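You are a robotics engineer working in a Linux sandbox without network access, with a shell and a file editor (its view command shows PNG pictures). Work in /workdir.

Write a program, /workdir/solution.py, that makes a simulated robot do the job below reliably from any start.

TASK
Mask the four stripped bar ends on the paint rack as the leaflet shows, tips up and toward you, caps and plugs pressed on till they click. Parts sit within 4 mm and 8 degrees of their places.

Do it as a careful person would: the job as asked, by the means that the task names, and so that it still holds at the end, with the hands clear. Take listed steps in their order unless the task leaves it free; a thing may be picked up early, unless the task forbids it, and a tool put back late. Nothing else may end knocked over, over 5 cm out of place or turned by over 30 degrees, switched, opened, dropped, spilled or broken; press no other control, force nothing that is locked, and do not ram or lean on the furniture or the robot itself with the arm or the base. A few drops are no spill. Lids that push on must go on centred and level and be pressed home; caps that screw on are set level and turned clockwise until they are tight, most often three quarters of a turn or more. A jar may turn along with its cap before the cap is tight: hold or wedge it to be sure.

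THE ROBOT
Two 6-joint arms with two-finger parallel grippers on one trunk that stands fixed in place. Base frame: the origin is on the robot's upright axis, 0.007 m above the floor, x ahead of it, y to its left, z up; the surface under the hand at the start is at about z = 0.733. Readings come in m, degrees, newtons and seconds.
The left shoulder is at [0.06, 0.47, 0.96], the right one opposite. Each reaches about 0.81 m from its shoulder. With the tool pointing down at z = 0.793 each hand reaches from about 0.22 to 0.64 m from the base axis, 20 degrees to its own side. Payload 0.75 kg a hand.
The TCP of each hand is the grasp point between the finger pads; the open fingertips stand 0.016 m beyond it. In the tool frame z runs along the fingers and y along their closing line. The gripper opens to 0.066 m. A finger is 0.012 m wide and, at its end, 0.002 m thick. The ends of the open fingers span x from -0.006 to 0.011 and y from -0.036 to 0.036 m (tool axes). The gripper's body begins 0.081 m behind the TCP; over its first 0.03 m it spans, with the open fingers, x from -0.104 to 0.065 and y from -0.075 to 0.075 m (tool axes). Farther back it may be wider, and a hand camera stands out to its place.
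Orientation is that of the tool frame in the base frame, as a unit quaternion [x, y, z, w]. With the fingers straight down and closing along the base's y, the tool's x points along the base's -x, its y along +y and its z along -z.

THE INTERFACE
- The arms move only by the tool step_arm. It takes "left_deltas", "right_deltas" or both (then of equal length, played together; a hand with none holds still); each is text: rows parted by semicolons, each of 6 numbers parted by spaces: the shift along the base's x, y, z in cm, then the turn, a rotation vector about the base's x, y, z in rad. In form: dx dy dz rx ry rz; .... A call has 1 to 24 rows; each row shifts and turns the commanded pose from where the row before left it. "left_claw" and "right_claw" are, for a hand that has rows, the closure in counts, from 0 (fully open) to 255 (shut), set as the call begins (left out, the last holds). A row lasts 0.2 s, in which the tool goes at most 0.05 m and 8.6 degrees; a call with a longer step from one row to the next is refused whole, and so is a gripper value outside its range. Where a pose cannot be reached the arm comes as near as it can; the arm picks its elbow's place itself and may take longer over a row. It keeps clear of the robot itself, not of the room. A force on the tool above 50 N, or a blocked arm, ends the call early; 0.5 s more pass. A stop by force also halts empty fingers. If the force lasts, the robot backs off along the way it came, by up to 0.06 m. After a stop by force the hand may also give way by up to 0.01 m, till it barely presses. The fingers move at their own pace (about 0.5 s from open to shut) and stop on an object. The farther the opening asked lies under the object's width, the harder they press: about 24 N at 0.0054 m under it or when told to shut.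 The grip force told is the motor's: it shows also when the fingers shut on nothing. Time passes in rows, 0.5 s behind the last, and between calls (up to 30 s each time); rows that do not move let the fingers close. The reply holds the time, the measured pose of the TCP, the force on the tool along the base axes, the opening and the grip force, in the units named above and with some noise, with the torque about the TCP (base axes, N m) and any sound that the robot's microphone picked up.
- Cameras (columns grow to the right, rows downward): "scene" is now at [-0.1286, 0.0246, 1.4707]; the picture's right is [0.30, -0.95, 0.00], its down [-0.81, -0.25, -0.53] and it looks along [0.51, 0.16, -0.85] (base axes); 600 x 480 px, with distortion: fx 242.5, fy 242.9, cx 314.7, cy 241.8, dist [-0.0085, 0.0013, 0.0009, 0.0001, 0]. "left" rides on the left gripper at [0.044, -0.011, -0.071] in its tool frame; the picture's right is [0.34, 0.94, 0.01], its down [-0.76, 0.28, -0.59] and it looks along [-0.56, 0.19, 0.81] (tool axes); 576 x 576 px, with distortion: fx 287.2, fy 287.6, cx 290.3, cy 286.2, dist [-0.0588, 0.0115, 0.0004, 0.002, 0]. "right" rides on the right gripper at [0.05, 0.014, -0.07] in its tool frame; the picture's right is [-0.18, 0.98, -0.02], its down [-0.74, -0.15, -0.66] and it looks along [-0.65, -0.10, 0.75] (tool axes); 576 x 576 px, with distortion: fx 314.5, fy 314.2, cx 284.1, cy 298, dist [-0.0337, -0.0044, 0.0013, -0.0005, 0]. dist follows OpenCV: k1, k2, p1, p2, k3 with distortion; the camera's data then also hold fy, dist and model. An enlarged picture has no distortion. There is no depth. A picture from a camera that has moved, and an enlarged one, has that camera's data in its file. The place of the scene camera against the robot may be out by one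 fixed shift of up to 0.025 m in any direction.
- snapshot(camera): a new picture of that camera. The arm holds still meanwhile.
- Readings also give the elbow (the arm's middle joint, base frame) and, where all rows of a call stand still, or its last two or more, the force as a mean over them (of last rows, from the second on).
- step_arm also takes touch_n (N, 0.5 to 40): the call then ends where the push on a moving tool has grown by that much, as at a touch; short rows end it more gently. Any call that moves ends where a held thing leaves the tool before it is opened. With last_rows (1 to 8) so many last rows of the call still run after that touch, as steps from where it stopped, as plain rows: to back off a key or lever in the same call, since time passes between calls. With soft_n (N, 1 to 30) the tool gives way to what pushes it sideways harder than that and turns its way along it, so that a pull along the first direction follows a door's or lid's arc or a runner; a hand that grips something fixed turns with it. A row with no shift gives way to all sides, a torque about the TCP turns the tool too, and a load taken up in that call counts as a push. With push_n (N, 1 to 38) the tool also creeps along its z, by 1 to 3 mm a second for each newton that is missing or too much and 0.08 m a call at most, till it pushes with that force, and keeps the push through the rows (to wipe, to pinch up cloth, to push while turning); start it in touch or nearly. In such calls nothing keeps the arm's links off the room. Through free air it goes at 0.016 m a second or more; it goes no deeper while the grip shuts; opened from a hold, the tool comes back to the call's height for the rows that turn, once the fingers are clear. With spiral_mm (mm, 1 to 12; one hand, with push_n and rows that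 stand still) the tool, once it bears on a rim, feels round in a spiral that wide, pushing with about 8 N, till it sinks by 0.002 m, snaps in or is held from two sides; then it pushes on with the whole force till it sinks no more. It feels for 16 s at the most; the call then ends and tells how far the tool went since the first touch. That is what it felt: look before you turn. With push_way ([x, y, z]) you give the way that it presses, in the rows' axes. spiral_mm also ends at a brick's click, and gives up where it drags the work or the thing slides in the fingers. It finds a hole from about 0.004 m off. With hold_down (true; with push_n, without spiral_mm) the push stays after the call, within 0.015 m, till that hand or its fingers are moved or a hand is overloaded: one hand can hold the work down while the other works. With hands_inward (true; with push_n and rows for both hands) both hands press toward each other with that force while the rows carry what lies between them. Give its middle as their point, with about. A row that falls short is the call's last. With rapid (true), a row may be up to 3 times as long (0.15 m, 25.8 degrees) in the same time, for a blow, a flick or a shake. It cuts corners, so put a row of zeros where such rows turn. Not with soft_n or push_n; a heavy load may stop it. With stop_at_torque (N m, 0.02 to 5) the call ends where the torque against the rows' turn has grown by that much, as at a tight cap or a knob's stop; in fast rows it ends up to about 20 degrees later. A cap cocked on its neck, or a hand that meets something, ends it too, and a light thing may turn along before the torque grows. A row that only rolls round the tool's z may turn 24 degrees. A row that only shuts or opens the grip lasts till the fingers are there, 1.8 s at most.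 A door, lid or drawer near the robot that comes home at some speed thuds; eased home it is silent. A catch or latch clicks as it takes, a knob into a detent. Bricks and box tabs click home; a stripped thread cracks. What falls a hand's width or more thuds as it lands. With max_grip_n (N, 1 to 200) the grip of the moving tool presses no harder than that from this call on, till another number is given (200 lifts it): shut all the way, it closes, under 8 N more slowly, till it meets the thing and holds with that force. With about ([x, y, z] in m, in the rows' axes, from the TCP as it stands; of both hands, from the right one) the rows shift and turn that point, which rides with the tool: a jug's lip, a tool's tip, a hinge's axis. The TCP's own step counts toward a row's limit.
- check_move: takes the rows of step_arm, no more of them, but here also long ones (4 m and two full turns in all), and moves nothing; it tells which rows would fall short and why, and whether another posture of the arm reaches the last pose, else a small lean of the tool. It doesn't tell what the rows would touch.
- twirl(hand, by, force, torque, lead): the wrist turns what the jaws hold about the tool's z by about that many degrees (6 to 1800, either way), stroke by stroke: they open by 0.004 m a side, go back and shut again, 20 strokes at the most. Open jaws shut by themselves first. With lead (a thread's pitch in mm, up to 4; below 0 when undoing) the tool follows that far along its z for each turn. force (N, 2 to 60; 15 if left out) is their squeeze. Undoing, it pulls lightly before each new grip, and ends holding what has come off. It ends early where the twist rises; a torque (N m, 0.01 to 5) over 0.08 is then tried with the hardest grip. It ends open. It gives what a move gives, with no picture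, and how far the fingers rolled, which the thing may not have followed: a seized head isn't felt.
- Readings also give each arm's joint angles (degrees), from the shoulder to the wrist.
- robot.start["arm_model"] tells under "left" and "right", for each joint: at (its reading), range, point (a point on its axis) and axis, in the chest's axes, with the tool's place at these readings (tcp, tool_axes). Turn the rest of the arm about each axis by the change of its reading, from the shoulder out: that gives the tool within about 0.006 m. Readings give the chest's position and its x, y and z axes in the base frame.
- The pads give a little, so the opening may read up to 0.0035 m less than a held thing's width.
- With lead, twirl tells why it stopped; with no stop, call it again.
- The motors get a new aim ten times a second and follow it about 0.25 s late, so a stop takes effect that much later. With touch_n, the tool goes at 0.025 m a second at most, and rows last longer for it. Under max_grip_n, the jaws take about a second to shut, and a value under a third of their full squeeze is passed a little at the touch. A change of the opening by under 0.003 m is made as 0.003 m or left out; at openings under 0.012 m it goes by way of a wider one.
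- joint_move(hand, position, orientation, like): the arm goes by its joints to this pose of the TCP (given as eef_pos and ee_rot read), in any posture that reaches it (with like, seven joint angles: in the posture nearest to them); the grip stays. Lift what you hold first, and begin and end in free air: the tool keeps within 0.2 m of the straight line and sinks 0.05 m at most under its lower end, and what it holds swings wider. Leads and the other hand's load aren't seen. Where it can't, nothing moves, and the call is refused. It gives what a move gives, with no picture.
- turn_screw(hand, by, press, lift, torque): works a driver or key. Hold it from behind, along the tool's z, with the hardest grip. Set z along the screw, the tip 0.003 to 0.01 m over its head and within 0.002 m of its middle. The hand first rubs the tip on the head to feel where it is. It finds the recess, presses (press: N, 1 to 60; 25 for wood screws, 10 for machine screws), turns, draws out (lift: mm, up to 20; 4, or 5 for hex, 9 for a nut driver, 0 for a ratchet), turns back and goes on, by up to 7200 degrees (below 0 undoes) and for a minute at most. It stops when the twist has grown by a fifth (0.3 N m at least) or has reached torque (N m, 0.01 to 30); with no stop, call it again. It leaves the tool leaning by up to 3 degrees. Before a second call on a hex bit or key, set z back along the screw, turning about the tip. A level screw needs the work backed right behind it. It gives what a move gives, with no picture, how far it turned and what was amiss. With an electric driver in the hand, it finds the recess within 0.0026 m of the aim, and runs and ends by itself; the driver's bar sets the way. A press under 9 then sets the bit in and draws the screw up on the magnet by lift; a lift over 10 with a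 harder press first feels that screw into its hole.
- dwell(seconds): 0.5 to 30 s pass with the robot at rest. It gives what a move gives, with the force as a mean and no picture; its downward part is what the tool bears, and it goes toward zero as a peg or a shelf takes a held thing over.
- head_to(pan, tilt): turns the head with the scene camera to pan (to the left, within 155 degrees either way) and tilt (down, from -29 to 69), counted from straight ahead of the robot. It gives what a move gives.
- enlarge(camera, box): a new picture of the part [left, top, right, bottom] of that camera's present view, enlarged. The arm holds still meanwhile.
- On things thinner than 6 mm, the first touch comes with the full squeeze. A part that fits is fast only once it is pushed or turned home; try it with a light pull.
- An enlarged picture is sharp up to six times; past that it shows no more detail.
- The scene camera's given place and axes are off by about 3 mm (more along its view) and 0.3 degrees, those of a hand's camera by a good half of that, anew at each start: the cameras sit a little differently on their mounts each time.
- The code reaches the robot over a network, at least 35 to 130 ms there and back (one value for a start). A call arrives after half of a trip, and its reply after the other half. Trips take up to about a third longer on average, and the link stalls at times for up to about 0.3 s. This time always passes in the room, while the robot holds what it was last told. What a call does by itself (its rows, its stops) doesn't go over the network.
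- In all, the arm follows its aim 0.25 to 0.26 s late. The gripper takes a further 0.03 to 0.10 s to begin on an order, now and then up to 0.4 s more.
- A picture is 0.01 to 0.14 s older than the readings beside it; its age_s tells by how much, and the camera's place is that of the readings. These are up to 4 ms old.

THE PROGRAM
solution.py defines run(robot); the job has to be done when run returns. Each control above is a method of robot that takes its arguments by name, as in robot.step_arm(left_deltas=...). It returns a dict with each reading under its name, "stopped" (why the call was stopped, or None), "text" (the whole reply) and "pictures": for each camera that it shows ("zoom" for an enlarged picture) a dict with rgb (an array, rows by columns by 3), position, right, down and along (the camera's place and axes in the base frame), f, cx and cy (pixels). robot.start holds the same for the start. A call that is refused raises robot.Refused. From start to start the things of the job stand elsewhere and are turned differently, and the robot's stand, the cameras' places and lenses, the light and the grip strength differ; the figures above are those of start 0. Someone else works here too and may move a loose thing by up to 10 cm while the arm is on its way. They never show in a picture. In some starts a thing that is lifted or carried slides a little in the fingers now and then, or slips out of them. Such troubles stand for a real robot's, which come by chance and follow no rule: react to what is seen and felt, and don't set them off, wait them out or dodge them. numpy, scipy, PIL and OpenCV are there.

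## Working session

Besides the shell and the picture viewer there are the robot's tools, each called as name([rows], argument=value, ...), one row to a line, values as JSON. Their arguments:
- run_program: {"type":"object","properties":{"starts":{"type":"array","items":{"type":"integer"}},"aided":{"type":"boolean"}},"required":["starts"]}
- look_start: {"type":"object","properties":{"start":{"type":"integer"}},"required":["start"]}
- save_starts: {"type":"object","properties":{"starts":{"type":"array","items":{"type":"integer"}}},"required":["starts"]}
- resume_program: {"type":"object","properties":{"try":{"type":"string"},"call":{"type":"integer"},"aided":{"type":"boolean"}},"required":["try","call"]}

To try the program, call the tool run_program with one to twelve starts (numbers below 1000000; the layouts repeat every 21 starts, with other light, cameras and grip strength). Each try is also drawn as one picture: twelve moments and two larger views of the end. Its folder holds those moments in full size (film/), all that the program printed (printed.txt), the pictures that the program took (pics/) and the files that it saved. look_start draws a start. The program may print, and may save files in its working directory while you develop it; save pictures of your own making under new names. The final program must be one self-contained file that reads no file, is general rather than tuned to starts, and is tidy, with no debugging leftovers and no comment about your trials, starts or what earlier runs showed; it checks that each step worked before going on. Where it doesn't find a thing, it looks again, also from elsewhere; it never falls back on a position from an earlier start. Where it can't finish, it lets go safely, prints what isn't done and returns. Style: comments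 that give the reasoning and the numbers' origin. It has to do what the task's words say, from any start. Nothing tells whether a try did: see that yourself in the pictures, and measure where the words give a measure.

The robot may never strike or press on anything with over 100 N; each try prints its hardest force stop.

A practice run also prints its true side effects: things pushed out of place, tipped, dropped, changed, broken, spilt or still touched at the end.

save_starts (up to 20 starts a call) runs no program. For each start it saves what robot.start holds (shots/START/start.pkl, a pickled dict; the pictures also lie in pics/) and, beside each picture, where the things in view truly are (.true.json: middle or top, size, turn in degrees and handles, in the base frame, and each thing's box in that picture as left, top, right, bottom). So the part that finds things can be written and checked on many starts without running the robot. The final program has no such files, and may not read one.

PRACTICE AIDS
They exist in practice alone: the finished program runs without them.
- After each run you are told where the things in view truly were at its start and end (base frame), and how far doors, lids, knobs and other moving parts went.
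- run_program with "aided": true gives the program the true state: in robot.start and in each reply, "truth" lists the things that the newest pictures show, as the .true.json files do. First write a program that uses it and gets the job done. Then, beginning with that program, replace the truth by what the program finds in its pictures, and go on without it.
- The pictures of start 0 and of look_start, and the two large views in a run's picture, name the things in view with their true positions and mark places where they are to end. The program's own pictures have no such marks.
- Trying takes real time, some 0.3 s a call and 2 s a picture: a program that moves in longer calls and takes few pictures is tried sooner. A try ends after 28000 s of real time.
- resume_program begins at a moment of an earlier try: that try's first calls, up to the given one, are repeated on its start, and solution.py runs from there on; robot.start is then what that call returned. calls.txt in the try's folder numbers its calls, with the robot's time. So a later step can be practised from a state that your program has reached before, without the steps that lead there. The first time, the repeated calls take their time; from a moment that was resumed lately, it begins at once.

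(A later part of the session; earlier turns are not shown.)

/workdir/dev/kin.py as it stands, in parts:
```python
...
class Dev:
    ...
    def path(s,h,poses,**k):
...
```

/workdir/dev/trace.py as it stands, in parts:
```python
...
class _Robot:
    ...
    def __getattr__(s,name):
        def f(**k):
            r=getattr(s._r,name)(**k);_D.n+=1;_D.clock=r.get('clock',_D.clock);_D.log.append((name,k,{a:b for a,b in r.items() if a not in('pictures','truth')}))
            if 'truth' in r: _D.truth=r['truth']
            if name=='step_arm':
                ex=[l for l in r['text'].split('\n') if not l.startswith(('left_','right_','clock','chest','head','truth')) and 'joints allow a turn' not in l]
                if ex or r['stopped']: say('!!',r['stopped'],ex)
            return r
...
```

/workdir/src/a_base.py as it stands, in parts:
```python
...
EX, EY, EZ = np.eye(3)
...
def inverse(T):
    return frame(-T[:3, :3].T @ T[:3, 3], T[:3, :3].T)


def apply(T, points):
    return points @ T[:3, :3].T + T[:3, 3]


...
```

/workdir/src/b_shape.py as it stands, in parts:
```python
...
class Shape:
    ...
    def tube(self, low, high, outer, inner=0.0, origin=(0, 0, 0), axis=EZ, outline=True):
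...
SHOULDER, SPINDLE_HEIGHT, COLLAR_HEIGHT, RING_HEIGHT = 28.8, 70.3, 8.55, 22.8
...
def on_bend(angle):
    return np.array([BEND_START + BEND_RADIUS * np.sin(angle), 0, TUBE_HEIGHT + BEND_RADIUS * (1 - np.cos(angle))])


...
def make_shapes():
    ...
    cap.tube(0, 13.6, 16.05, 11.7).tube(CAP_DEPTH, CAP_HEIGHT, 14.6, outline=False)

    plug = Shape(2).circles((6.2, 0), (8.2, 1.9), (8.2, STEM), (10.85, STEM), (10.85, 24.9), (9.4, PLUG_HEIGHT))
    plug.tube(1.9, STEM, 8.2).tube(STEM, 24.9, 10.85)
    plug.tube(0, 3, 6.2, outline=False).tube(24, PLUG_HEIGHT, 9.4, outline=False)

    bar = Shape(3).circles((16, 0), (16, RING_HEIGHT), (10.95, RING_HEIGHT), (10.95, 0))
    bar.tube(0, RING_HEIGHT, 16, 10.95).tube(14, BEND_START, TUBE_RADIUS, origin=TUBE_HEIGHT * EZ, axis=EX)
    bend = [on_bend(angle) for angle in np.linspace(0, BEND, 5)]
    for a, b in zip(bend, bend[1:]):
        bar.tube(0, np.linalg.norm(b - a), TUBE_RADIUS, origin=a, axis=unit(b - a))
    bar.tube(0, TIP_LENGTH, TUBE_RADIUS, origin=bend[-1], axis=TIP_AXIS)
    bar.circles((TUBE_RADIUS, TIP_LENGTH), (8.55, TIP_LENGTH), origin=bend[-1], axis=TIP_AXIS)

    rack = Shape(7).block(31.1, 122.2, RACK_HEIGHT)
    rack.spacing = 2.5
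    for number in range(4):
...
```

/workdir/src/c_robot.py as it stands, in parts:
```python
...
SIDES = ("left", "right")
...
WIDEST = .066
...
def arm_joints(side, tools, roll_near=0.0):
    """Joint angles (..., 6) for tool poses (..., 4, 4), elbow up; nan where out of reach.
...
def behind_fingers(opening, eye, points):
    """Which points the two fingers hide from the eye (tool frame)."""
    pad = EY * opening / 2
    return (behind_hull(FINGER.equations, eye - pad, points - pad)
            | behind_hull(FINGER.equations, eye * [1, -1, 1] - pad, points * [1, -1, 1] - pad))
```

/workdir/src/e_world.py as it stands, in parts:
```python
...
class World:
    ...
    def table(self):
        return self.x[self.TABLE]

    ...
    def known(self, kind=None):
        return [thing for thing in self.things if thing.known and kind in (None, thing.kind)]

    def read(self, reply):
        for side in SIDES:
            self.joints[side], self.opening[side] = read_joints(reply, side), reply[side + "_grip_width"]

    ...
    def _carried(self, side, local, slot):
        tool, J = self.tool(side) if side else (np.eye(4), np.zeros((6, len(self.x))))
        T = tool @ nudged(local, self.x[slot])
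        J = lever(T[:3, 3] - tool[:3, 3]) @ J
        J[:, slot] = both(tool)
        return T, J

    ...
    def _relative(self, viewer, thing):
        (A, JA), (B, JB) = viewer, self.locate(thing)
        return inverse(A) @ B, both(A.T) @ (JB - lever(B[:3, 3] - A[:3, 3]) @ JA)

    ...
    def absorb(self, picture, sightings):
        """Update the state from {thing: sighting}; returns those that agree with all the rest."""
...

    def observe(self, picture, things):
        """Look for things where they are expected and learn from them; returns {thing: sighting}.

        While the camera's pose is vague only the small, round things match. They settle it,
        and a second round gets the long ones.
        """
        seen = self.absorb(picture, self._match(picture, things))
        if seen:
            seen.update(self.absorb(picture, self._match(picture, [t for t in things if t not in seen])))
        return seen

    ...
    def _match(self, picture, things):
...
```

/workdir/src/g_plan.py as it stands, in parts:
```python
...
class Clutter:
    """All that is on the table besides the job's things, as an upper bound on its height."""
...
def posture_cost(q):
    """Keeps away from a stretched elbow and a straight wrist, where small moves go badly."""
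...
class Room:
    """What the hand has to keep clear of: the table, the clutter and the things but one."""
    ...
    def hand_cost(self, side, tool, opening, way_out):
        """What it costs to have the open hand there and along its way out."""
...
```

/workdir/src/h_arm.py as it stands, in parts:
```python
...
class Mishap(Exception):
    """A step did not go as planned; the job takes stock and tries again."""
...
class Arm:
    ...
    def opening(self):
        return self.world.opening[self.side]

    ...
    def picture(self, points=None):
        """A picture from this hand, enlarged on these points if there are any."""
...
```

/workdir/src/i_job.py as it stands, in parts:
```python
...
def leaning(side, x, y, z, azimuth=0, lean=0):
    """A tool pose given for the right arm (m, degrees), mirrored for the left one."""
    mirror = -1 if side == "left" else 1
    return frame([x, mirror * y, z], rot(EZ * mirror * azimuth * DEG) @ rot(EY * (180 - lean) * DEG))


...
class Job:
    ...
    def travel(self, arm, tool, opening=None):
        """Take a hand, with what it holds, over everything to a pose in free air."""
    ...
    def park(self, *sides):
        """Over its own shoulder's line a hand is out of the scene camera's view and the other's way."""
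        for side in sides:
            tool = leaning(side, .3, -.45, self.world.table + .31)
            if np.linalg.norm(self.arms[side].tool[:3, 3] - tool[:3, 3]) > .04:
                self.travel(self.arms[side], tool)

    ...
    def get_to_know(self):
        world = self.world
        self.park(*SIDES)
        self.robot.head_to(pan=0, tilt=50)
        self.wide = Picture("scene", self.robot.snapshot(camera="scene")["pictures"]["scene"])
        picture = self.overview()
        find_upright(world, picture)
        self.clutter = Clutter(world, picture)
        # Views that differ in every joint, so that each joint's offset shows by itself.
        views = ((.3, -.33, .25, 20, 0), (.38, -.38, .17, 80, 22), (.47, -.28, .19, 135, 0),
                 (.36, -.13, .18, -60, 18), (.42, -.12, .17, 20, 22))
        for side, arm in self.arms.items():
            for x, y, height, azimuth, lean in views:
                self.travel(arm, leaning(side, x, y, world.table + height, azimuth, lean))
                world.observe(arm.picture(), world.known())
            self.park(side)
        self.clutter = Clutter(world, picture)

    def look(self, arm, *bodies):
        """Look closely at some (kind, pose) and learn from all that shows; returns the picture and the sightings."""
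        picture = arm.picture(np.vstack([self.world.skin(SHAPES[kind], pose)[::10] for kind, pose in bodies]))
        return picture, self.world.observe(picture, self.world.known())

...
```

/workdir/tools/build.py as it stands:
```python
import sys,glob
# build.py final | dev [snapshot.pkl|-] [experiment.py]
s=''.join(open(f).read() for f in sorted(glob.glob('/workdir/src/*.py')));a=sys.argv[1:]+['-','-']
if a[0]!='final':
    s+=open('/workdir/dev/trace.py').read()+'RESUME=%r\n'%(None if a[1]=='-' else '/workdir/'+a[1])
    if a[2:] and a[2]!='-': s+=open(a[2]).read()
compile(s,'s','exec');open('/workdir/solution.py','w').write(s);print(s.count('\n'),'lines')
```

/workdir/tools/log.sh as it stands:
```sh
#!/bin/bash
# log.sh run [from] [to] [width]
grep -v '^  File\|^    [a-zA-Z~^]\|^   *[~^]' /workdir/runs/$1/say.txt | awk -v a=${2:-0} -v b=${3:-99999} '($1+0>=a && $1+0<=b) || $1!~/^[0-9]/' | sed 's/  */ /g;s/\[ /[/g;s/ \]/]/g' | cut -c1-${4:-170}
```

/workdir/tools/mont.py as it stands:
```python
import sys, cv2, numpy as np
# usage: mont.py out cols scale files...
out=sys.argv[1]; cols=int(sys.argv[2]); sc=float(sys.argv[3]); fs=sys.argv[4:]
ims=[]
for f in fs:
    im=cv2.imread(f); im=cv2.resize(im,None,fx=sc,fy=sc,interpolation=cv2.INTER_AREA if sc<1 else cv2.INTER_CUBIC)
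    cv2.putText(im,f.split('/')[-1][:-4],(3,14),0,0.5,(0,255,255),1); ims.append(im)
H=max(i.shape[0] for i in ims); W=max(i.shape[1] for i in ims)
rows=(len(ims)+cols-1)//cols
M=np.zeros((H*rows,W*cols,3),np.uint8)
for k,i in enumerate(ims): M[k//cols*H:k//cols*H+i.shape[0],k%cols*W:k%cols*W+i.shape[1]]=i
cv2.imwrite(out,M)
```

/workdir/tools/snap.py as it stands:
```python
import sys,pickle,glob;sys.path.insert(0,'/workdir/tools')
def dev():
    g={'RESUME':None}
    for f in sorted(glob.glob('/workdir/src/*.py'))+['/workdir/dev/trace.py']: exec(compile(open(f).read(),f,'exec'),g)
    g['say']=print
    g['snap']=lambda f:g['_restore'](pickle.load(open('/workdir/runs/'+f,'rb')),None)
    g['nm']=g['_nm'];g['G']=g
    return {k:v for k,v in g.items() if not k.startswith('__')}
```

```bash
cd /workdir && tools/log.sh 013_start3 377 600 170 | grep -v "stops so far" | sed -n '/pick right plug/,$p' | head -64; tools/log.sh 015_start3 483 520 190 | grep -v "stops so far" | head -36
```

```text
 406 572.4 pick right plug0 carry(right 1.2 pitch -8 from [0.328 -0.154 0.754] to [0.483 -0.193 0.827])
 407 577.7 travel right [0.331 -0.151 0.828] [-0.8 1.4 1.9] [0.2 -0.2 -0.4] q [50. 29. 95. -0. 64. 0.] cpu 0.0
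 408 577.7 see right plug0:91/0 holder3:99/0 plug1:80/1 wob [-0.1 0.2 0.2] [0. 0. -0.]
 409 579.6 line [0.3306 -0.1507 0.8178] [0.3 0.3 0.4] [-0.1 0. -0.2] F [1.5 3.4 4.5] w 31.2/0.1
 409 579.6 settle 0 [0.3 0.3 0.4] [-0.1 0. -0.2] q [50. 30. 95. -0. 63. -0.]
 410 582.0 line [0.3306 -0.1507 0.7838] [-0.5 -0.3 -0.3] [-0. 0.1 -0.1] F [2.1 4.1 5.8] w 31.2/0.1
 410 582.0 settle 0 [-0.5 -0.3 0.7] [-0. 0.1 -0.1] q [50. 34. 96. -0. 58. -0.]
 411 583.7 grip 14.8 F [-0.9 -0.4 3.9] w 19.2/11.9
 412 586.0 line [0.3303 -0.1511 0.8283] [0.9 -0.2 0.6] [0.1 -0.3 -0.1] F [-1.7 -2.6 -8.2] w 19.2/11.8
 413 586.0 see right plug0:81/0 holder3:99/1 wob [-0.4 0.3 0.2] [0. 0.1 -0.1] | plug0 moved [-0.6 -0. 0.2] [-0.4 -0.1 -0.]
 413 586.0 mount right plug0 carry(right 1.2 pitch -8 from [0.328 -0.154 0.754] to [0.483 -0.193 0.827]) 0
 414 589.8 travel right [0.439 -0.182 0.862] [-0.4 -0.3 0.2] [0. 0.5 -0.3] q [56. 28. 107. -70. 54. 28.] cpu 0.0
 415 589.8 see right bar0:82/4 bar2:78/2 cap1:81/2 plug0:89/0 bar3:79/4 collar0:69/1 collar1:79/8 spindle1:77/2 wob [0.6 0.3 -0.2] [0. 0.1 0.] | plug0 moved [0.1 -0.1 0.1
 416 591.8 line [0.4454 -0.1856 0.8547] [-1.1 0.6 -0.3] [0.1 0. 0.2] F [0.7 4.7 5.3] w 19.6/12.4
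 416 591.8 settle 0 [-1.1 0.6 -0.3] [0.1 0. 0.2] q [55. 29. 108. -74. 53. 31.]
 417 591.8 see right cap1:81/0 bar2:77/2 bar0:81/2 plug0:89/0 bar3:81/2 collar1:73/4 spindle1:82/8 collar3:62/6 wob [0.5 0.3 -0.1] [0.1 0.1 0.] | plug0 moved [0. -0. -0.]
 421 596.8 settle 4 [-0.9 -0.7 -0.] [0.3 0. 0.3] q [54. 30. 108. -75. 52. 32.]
 422 598.0 slide 11.5 F=0 [-0.2 -1.5 -0.1] [0.4 0.1 0.1] F [-5.2 -3.4 4.4] w 19.6/12.5 lead [-0.24 0.76 -0.01 -0.31 -0.68 -0.18]
 423 599.1 slide 9.2 F=0 [-1.3 -0.9 -1.6] [0.1 0. 0.5] F [-4.1 -3.4 3.9] w 19.6/12.6 lead [0.03 1.03 0.01 -0.69 -0.11 0.65]
 424 600.3 slide 7.4 F=0 [-1.1 -1.4 -1.3] [0.4 0.2 0.5] F [-3.4 -2.3 3.6] w 19.6/12.7 lead [-0.17 0.76 0.03 -0.76 -0.35 0.52]
 425 601.5 slide 4.8 F=0 [-0.7 -2.2 -0.6] [-0.3 -0. -0.3] F [-6.9 -11.9 3.6] w 19.6/12.8 lead [0.05 1.06 -0.58 -0.01 -0.07 -0.02]
 426 602.7 slide 0.6 F=0 [-0.6 -1. -0.7] [0. 0. -0.5] F [-9.9 -10. 5.4] w 19.6/12.7 lead [-0.24 1.08 -0.42 -0.42 -0.49 -0.16]
 427 603.9 slide -0.3 F=0 [-0.3 2.5 -0.8] [0.4 -0.1 0.4] F [-8.1 -0.8 8.9] w 19.6/12.8 lead [-0.71 1.35 -0.03 -0.51 -0.42 0.02]
 428 605.1 slide -1.0 F=0 [-0.4 3.7 -1.2] [0.1 0. 0.6] F [-15.9 -9.4 8.] w 19.6/13.4 lead [-0.78 1.42 -0.61 -0.14 -0.02 0.05]
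 429 606.2 !! None ['heard: snap']
 429 606.2 slide -2.0 F=3 [0.2 3.5 -0.3] [0.5 -0.2 0.4] F [-14.5 2.1 9.1] w 19.6/12.6 lead [-0.7 1.36 0.05 -0.4 -0.29 -0.1]
 430 607.4 slide -3.2 F=6 [-0.5 3.6 -1.2] [0.8 0.2 0.4] F [-18.8 9.8 12.4] w 19.6/12.7 lead [-0.56 1.39 0.01 -0.66 0.15 0.]
 431 608.6 slide -5.4 F=9 [-0.8 -0.7 -0.9] [0.5 0.5 -0.2] F [-24.8 3.4 13.9] w 20.0/14.2 lead [-0.08 1.35 0.03 -1.16 0.36 0.61]
 433 609.8 see right spindle1:75/7 cap1:85/1 bar3:79/43 bar2:78/5 bar0:85/3 collar3:66/7 collar1:83/6 MISS plug0 wob [0.3 0.1 0.] [0. 0.2 0.]
 434 612.1 grip 30.8 F [0.5 1.1 -0.2] w 30.8/0.0
 435 614.0 line [0.4392 -0.1846 0.857] [1.1 -1.6 -0.6] [-0.3 0. -0.4] F [9.5 9.7 -7.8] w 30.8/0.1
 436 614.0 see right spindle1:79/7 bar3:81/2 plug0:90/0 bar2:85/4 cap1:86/1 collar1:77/3 bar0:82/2 wob [0.5 0. 0.1] [0. 0.2 0.]
 436 614.0 PLAN carry(right 1.2 pitch -8 from [0.334 -0.112 0.753] to [0.492 -0.134 0.826])
 436 614.0 pick right plug1 carry(right 1.2 pitch -8 from [0.334 -0.112 0.753] to [0.492 -0.134 0.826])
 437 617.9 travel right [0.337 -0.108 0.827] [-0.5 -1. 0.] [0. -0.2 0.] q [53. 35. 85. 0. 68. 3.] cpu 0.0
 438 617.9 see right plug1:87/0 holder3:99/0 plug2:76/1 wob [0. 0.4 0.3] [0. 0. -0.]
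 439 619.9 line [0.3372 -0.1082 0.8173] [0. 0.1 0.3] [-0.1 -0.1 0.] F [-9.2 -12.2 3.1] w 30.8/0.0
 439 619.9 settle 0 [0. 0.1 0.3] [-0.1 -0.1 0.] q [52. 36. 84. 0. 68. 3.]
 440 622.3 line [0.3372 -0.1082 0.7833] [0.1 0.9 1.4] [0.1 0.1 0.1] F [3.4 3.3 5.] w 30.8/0.1
 442 624.6 settle 2 [-0.1 0.5 0.8] [-0. 0.2 0.1] q [52. 40. 85. 0. 63. 2.]
 443 626.3 grip 14.8 F [-2.5 -2. -0.9] w 19.2/11.9
 444 628.7 line [0.3374 -0.1075 0.8293] [0.7 1.2 0.6] [0.2 -0.2 -0.] F [1.6 2.3 -7.1] w 19.2/12.3
 445 628.7 see right plug1:85/0 holder3:96/0 wob [-0.1 0.4 0.2] [0. 0. -0.1] | plug1 moved [-1. -0.1 -0.8] [-0.2 -0.2 -0.1]
 445 628.7 mount right plug1 carry(right 1.2 pitch -8 from [0.334 -0.112 0.753] to [0.492 -0.134 0.826]) 1
 446 632.2 travel right [0.448 -0.123 0.861] [-1.3 -1.8 -3.6] [-0.1 0.7 -0.4] q [59. 36. 91. -63. 59. 30.] cpu 0.0
 447 632.2 see right cap3:68/7 collar0:75/1 spindle3:88/1 bar2:77/3 spindle2:87/0 plug1:87/1 bar0:77/2 bar3:83/9 collar2:80/6 wob [0.1 0.1 -0.3] [0.1 0.1 0.] | plug1 move
 448 634.2 line [0.455 -0.1238 0.8556] [0.6 2.1 1.6] [0.5 -0.3 0.2] F [-5.9 -9.4 2.7] w 19.6/12.4
 449 635.4 settle 1 [-0.5 0.4 0.5] [-0. 0.1 -0.] q [58. 37. 90. -63. 59. 30.]
 450 635.4 see right cap3:67/8 bar0:81/1 collar0:76/1 bar2:75/3 spindle3:88/1 spindle2:89/0 plug1:86/0 bar3:86/7 wob [0. 0.1 -0.3] [0.1 0.1 0.] | plug1 moved [0. -0. -0.1
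 454 640.3 settle 4 [-0.2 -0.3 -0.1] [0.1 -0.1 0.4] q [58. 38. 90. -64. 58. 30.]
 455 641.5 slide 10.2 F=0 [0.3 -0.3 0.4] [0.4 -0. 0.4] F [-5.4 -5.6 3.2] w 19.6/13.1 lead [-0.16 0.81 0.03 0.2 -0.35 -0.14]
 456 642.7 slide 8.4 F=0 [0.7 1.1 0.7] [0.9 0.1 0.8] F [-2.5 -0.3 3.2] w 19.6/12.4 lead [-0.19 0.84 -0.01 0.44 -0.01 -0.38]
 457 643.8 slide 6.3 F=0 [0.3 1.5 0.1] [0.8 -0.3 0.9] F [-0.2 -1.2 4.2] w 19.6/12.5 lead [0. 1.23 0.02 -0.09 0.53 0.03]
 458 645.0 slide 4.1 F=0 [0.1 0.4 -0.] [0.9 -0.1 0.8] F [-3. -2.8 2.4] w 19.6/13.3 lead [-0.19 0.77 -0.01 0.41 -0.14 -0.54]
 459 646.2 slide 0.2 F=0 [-0.1 1.9 -0.5] [0.5 -0.5 0.2] F [-11.9 -13. 5.4] w 19.6/13.1 lead [-0.38 1.18 -0.63 0.64 0.34 -1.01]
 460 647.4 slide -0.3 F=0 [0.5 4.5 -0.2] [0.4 -0.4 0.6] F [-14.5 -11.7 6.8] w 19.6/13.8 lead [-0.73 1.47 -0.58 0.38 -0.06 -0.44]
 461 648.5 slide -0.5 F=0 [0.4 6.4 -0.7] [0.7 -0.5 0.9] F [-10.7 -5.6 7.] w 19.6/12.7 lead [-0.85 1.34 -0. 0.42 0.08 -0.6]
 462 649.7 !! None ['heard: snap']
 462 649.7 slide -2.4 F=3 [-0.2 5.1 -1.2] [0.8 0. 0.9] F [-9.7 8.7 6.8] w 19.8/13.2 lead [-0.67 0.88 -0.03 0.38 0.38 -0.58]
 463 651.0 slide -2.6 F=3 [-0.2 4.2 -1.] [0.5 -0.2 0.6] F [-16.4 -1.2 10.] w 19.6/12.6 lead [-0.67 1.31 0.06 -0.18 0.19 -0.1]
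 464 652.2 slide -3.6 F=6 [-0.9 4.6 -2.1] [0.7 0.4 0.8] F [-19.5 8. 9.9] w 19.8/13.2 lead [-0.62 0.86 0.02 -0.06 0.23 -0.2]
 465 653.3 slide -3.8 F=9 [-0.9 4.5 -2.1] [0.7 0.4 0.8] F [-24. 10.4 10.6] w 19.8/13.3 lead [-0.61 0.85 0.01 -0.16 0.57 -0.22]
 466 654.5 slide -3.8 F=12 [-0.9 4.5 -2.1] [0.7 0.4 0.8] F [-27.5 12.6 12.1] w 19.8/13.1 lead [-0.6 0.85 0.01 -0.19 0.58 -0.19]
 467 655.7 slide -3.8 F=15 [-0.9 4.6 -2.] [0.9 0.3 0.7] F [-30.8 15.6 13.] w 19.8/13.2 lead [-0.59 0.87 0.01 -0.18 0.61 -0.39]
 484 687.4 travel right [0.591 -0.149 0.879] [-0. 0.6 -0.3] [-0.1 0.1 -0.1] q [31. 40. 69. -0. 41. 0.] cpu 0.0
 485 689.2 line [0.5912 -0.1487 0.863] [-0.4 -0.2 -0.3] [0.2 -0.3 -0.] F [4.1 3.2 5.] w 12.0/0.0
 486 690.8 line [0.5912 -0.1487 0.859] [-0.2 -0.4 -0.4] [0.1 -0.1 -0.1] F [-17.3 -10.5 0.8] w 12.0/0.0
 487 692.0 press 4 [-0.4 -0.8 -0.6] F [-4.4 -1.5 5.4] w 12.0/0.3 [0.1 1.5 0.4 -0.1 0.5 0.2] [-1.2 -0.2 -1.1] [-0.4 0.2 0.]
 488 693.1 press 8 [-0.8 -1.4 -0.7] F [-3.6 -3. 8.7] w 12.0/0.4 [0.2 2. 0.8 -0.1 0.7 0.1] [-5.2 -0.9 -10.1] [-1. 1.2 0.2]
 489 694.3 press 12 [-1.6 -1.9 -0.9] F [21.3 12.1 16.1] w 12.0/0.1 [0.2 2.7 1.2 -0.1 1.5 0.1] [-10.6 -4.1 -21.8] [-2. 2.9 0.2]
 490 695.5 press 16 [-1.9 -2.2 -0.7] F [1.9 0.1 15.] w 12.0/0.1 [0.2 3.6 0.8 0. 1.9 0.] [-11.4 -4.6 -28.7] [-2.4 3.7 0.2]
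 491 696.7 press 20 [-2.3 -2.4 -0.6] F [13.2 7.7 19.5] w 12.0/0.3 [0.2 4.1 1.3 0.2 2.2 -0.] [-15.6 -6.8 -37.6] [-2.9 4.8 0.2]
 492 697.8 press 24 [-2.9 -2.8 -0.5] F [16. 9.3 21.9] w 12.0/0.2 [0.2 4.6 1.7 0.2 2.4 -0.1] [-19.6 -9.3 -46.3] [-3.6 5.9 0.2]
 493 699.0 press 28 [-3.1 -3.1 -0.4] F [13.9 7.1 25.1] w 12.0/0.3 [0.1 5.2 2.2 0.4 2.8 -0.1] [-24. -11.8 -54.8] [-4.2 7.1 0.2]
 494 700.2 press 32 [-3.5 -3.5 -0.3] F [29.9 18.3 30.6] w 12.0/0.5 [0. 5.7 2.5 0.3 3.2 0.] [-27.8 -15.3 -63.2] [-4.9 8.2 -0.]
 495 701.4 the right arm was stopped in row 3 (right hand): the force on the tool passed its limit at 50 N (the readings are from after the stop); the commanded pose is now the measured one
 496 703.6 line [0.5912 -0.1487 0.889] [3.7 1.6 11.9] [0.4 -1.1 -0.2] F [-1.5 -1.4 -8.3] w 40.0/0.0
 497 703.6 see right collar2:83/5 cap0:69/6 cap1:73/1 collar1:89/29 bar0:81/7 bar2:77/43 spindle0:58/5 wob [0.4 -0. -0.4] [0.1 0.1 -0.1]
 498 705.4 travel right [0.591 -0.149 0.879] [0.3 -0.9 1.1] [0.2 -0.2 -0.1] q [31. 39. 70. -0. 40. -0.] cpu 0.0
 499 707.2 line [0.591 -0.1489 0.8631] [-0.1 -0. -0.5] [-0.1 -0.1 0.2] F [5.1 1.5 4.5] w 12.0/0.1
 500 708.8 line [0.591 -0.1489 0.8591] [-1.6 0.3 -0.5] [-0.1 0.5 0.4] F [-2.9 -0.3 4.6] w 12.0/0.0
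 501 710.0 press 4 [-2.4 -0.1 -0.6] F [-4.8 -3.3 4.6] w 12.0/0.5 [0. 1.4 0.5 -0.2 0.2 0.1] [-1.2 -0.4 -1.3] [-0.4 0.2 0.1]
 502 711.1 press 8 [-2.8 -0.4 -0.9] F [17.2 9.8 11.1] w 12.0/0.3 [0.1 2. 1.2 -0.1 0.6 0.2] [-6.8 -2.4 -12.3] [-1.2 1.6 0.1]
 503 712.3 press 12 [-3.3 -0.8 -0.9] F [11.6 6. 13.2] w 12.0/0.7 [0.1 2.6 1.6 -0.1 1. 0.2] [-10.5 -4.6 -21.3] [-1.9 2.7 0.1]
 504 713.5 press 16 [-3.4 -1.2 -0.8] F [9.4 6.8 16.9] w 12.0/0.1 [0.1 3.4 1.5 -0.5 1.5 0.6] [-12.8 -7.2 -31.] [-2.7 3.8 -0.1]
 505 714.7 press 20 [-4.3 -1.8 -0.7] F [9.6 5.4 18.6] w 12.0/0.7 [0.2 4. 2. -0.3 1.6 0.5] [-17.1 -8.3 -39.8] [-3.2 4.8 0.]
 506 715.9 press 24 [-4.7 -2. -0.7] F [21.5 11.8 22.7] w 12.0/0.2 [0.1 4.5 2.8 0.2 2. 0.1] [-23.1 -12.1 -50.6] [-3.8 6.4 0.1]
 507 717.1 press 28 [-5. -2.4 -0.7] F [30.6 18.9 26.5] w 12.0/0.4 [-0. 5.1 3.2 -0.1 2.4 0.2] [-26.5 -16.2 -58.9] [-4.7 7.5 -0.1]
 508 718.3 the right arm was stopped in row 3 (right hand): the force on the tool passed its limit at 50 N (the readings are from after the stop); the commanded pose is now the measured one
 509 720.5 line [0.591 -0.1489 0.8891] [4. 1.4 12.5] [0.6 -1. -0.1] F [-0.5 -1.6 -7.9] w 40.0/0.1
 510 720.5 see right cap0:67/3 cap1:73/3 collar1:89/17 bar0:85/5 collar2:79/2 bar2:57/5 spindle0:75/7 wob [0.4 0.1 -0.5] [0.1 0.1 -0.1]
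 510 720.5 END cpu 1 real 49
```

```bash
cd /workdir && ls data/survey0/*.png | xargs -n1 basename | tr '\n' ' '; python tools/mont.py tmp/m.png 4 0.5 data/survey0/0{04,05,06,07,08,09,10,11}_zoom.png
```

```text
000_left.png 000_right.png 000_scene.png 003_scene.png 004_zoom.png 005_zoom.png 006_zoom.png 007_zoom.png 008_zoom.png 009_zoom.png [ WARN:0@0.067] global loadsave.cpp:275 findDecoder imread_('data/survey0/010_zoom.png'): can't open/read file: check file path/integrity
Traceback (most recent call last):
  File "/workdir/tools/mont.py", line 6, in <module>
    im=cv2.imread(f); im=cv2.resize(im,None,fx=sc,fy=sc,interpolation=cv2.INTER_AREA if sc<1 else cv2.INTER_CUBIC)
                         ~~~~~~~~~~^^^^^^^^^^^^^^^^^^^^^^^^^^^^^^^^^^^^^^^^^^^^^^^^^^^^^^^^^^^^^^^^^^^^^^^^^^^^^^^
cv2.error: OpenCV(4.12.0) /io/opencv/modules/imgproc/src/resize.cpp:4208: error: (-215:Assertion failed) !ssize.empty() in function 'resize'
```

```bash
cd /workdir && python - <<'E'
import cv2,numpy as np
rows=[]
for s in range(10):
    ims=[cv2.imread('data/survey%d/%03d_zoom.png'%(s,i)) for i in (4,5,6)]
    rows.append(ims[1][:230])
print(rows[0].shape)
cv2.imwrite('tmp/m.png',np.vstack([np.hstack(rows[i:i+2]) for i in range(0,10,2)]))
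E
```

```text
(230, 600, 3)
```

View /workdir/tmp/m.png

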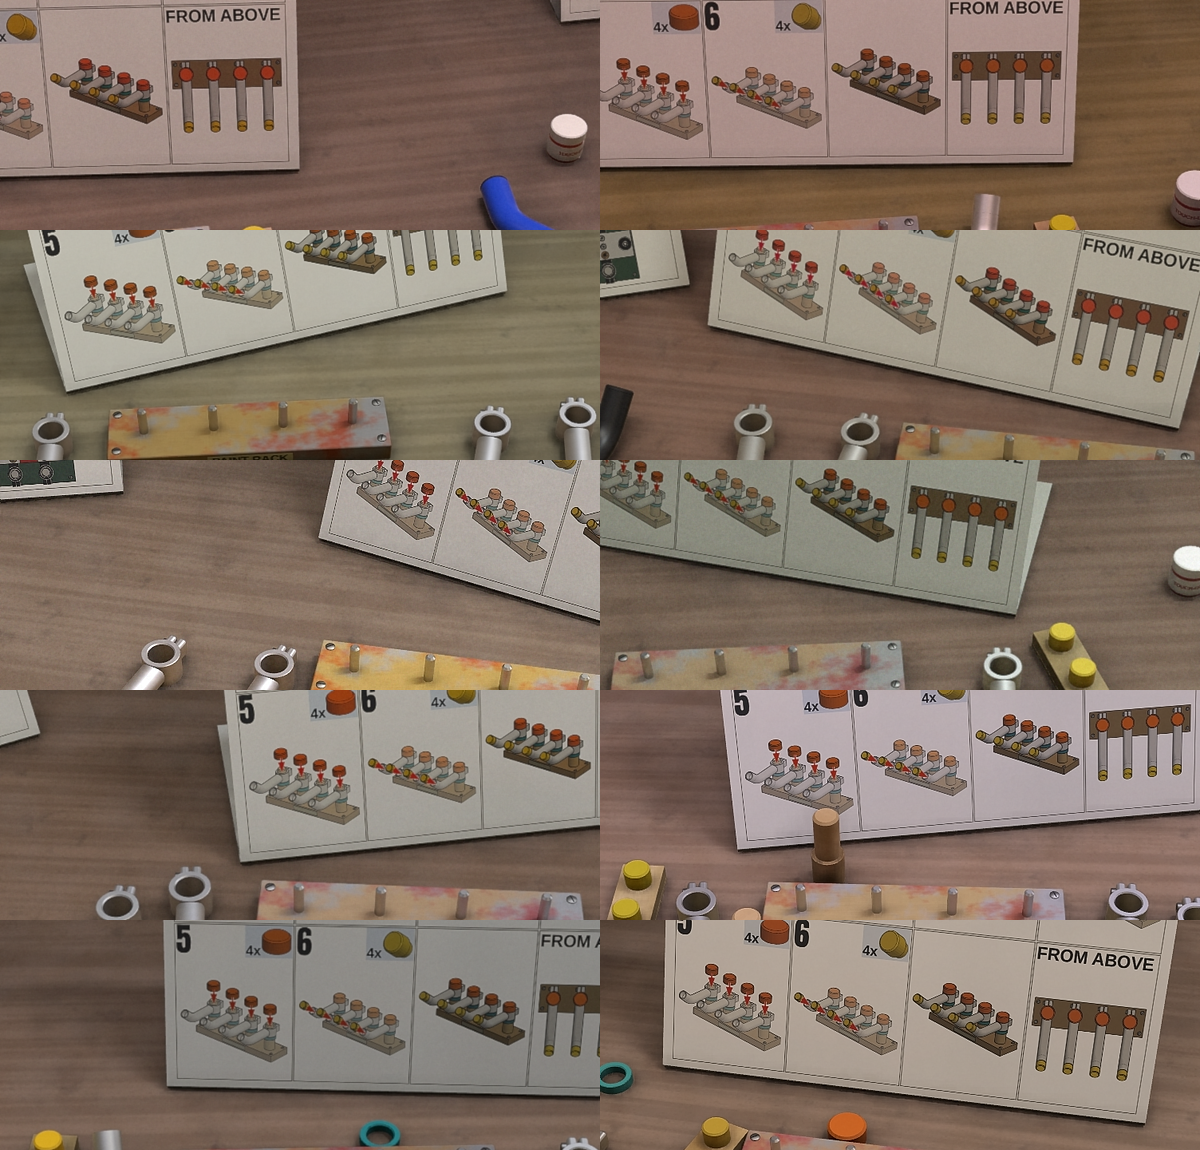

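```bash
cd /workdir && python - <<'E'
import re
def sub(f,a,b):
    s=open(f).read();assert s.count(a)==1,(f,a,s.count(a));open(f,'w').write(s.replace(a,b))
open('tools/ed.py','w').write('''def sub(f,a,b):
    import glob
    f=glob.glob('/workdir/src/'+f+'_*.py')[0] if len(f)==1 else f
    s=open(f).read();assert s.count(a)==1,(f,a,s.count(a));open(f,'w').write(s.replace(a,b))
def between(f,a,z,b):
    import glob
    f=glob.glob('/workdir/src/'+f+'_*.py')[0] if len(f)==1 else f
    s=open(f).read();assert s.count(a)==1,(f,a,s.count(a));i=s.index(a);j=s.index(z,i+1) if z else len(s);open(f,'w').write(s[:i]+b+s[j:])
''')
exec(open('tools/ed.py').read())
sub('b','''    bend = [on_bend(angle)''','''    bar.tube(3, RING_HEIGHT - 3, 5.5, origin=-18 * EX, outline=False)  # the clamp's ears
    bend = [on_bend(angle)''')
sub('e','''    def observe(self, picture, things):
        """Look for things where they are expected and learn from them; returns {thing: sighting}.

        While the camera's pose is vague only the small, round things match. They settle it,
        and a second round gets the long ones.
        """
        seen = self.absorb(picture, self._match(picture, things))
        if seen:
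''','''    def preview(self, side, q):
        """How the bearings of the things that a hand would see from these joint angles depend on the state."""
        now, self.joints[side] = self.joints[side], q
        camera, mount = self._carried(side, self.mounts[side], self.MOUNT[side]), self.mounts[side]
        self.joints[side] = now
        things = self.known()
        places = apply(inverse(camera[0]), np.array([self.x[thing.slot][:3] for thing in things]))
        shown = ((places[:, 2] < .38) & (abs(places[:, :2]).max(1) < .75 * places[:, 2])
                 & ~behind_fingers(self.opening[side], mount[:3, 3], apply(mount, places)))
        return np.vstack([np.zeros((0, len(self.x)))] + [
            np.c_[np.eye(2), -places[i, :2] / places[i, 2]] @ self._relative(camera, things[i])[1][:3] / places[i, 2]
            for i in np.flatnonzero(shown)])

    def observe(self, picture, things, at_least=1):
        """Look for things where they are expected and learn from them; returns {thing: sighting}.

        While the camera's pose is vague only the small, round things match, and it takes several
        to be sure of them. They settle it, and a second round gets the long ones.
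        """
        matched = self._match(picture, things)
        seen = self.absorb(picture, matched if len(matched) >= at_least else {})
        if seen:
''')
between('i','''        # Views that differ in every joint''','''    def look(self''','''        for arm in self.arms.values():
            self.calibrate(arm)
        self.clutter = Clutter(world, picture)

    def viewpoints(self, side):
        """Tool poses in free air from which a hand's camera looks over the table."""
        room = Room(self.world, self.clutter)
        grid = product((.28, .36, .44, .52), (-.42, -.3, -.18, -.06, .06), self.world.table + np.array([.17, .25]),
                       (-60, 10, 80, 140), (0, 22))
        tools = [leaning(side, *entry) for entry in grid]
        return [tool for tool in tools
                if posture_cost(arm_joints(side, tool)) < 1.5 and room.hand_cost(side, tool, WIDEST, -.03 * EZ) < .1]

    def calibrate(self, arm):
        """Learn an arm's joint offsets from the four views that tell the most."""
        world, useful = self.world, 0
        views = [(tool, world.preview(arm.side, arm_joints(arm.side, tool))) for tool in self.viewpoints(arm.side)]
        for _ in range(10):
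            # A bearing is good to about 2 mrad.
            gains = [np.linalg.slogdet(np.eye(len(H)) + H @ world.P @ H.T / .002 ** 2)[1] * (len(H) >= 8) for _, H in views]
            self.travel(arm, views.pop(np.argmax(gains))[0])
            useful += len(world.observe(arm.picture(), world.known(), at_least=3)) >= 3
            if useful == 4:
                return self.park(arm.side)
        raise Mishap("the %s hand's camera doesn't show the parts" % arm.side)

''')
sub('dev/trace.py',"and 'joints allow a turn' not in l]","and 'joints allow a turn' not in l and 'stops so far' not in l]")
E
cat > tmp/x0.py <<'E'
Job.run=lambda J:J.get_to_know()
E
cat > tmp/t1.py <<'E'
import sys,time;sys.path.insert(0,'tools')
from snap import *;globals().update(dev())
J=snap('010_start3/s0034.pkl');W=J.world
for s in SIDES:
    t=time.time();V=J.viewpoints(s);print(len(V),time.time()-t);H=[W.preview(s,arm_joints(s,T)) for T in V];print(np.bincount([len(h)//2 for h in H]),time.time()-t)
E
export OMP_NUM_THREADS=1; python tmp/t1.py; python tools/build.py dev - tmp/x0.py
```

```text
223 0.08755159378051758
[42 23 26 24 22 30 16 14  9  5  4  7  1] 0.1908869743347168
236 0.08528876304626465
[ 3 13 22 24 29 38 24 30 19 10 13  8  3] 0.21354031562805176
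1759 lines
```

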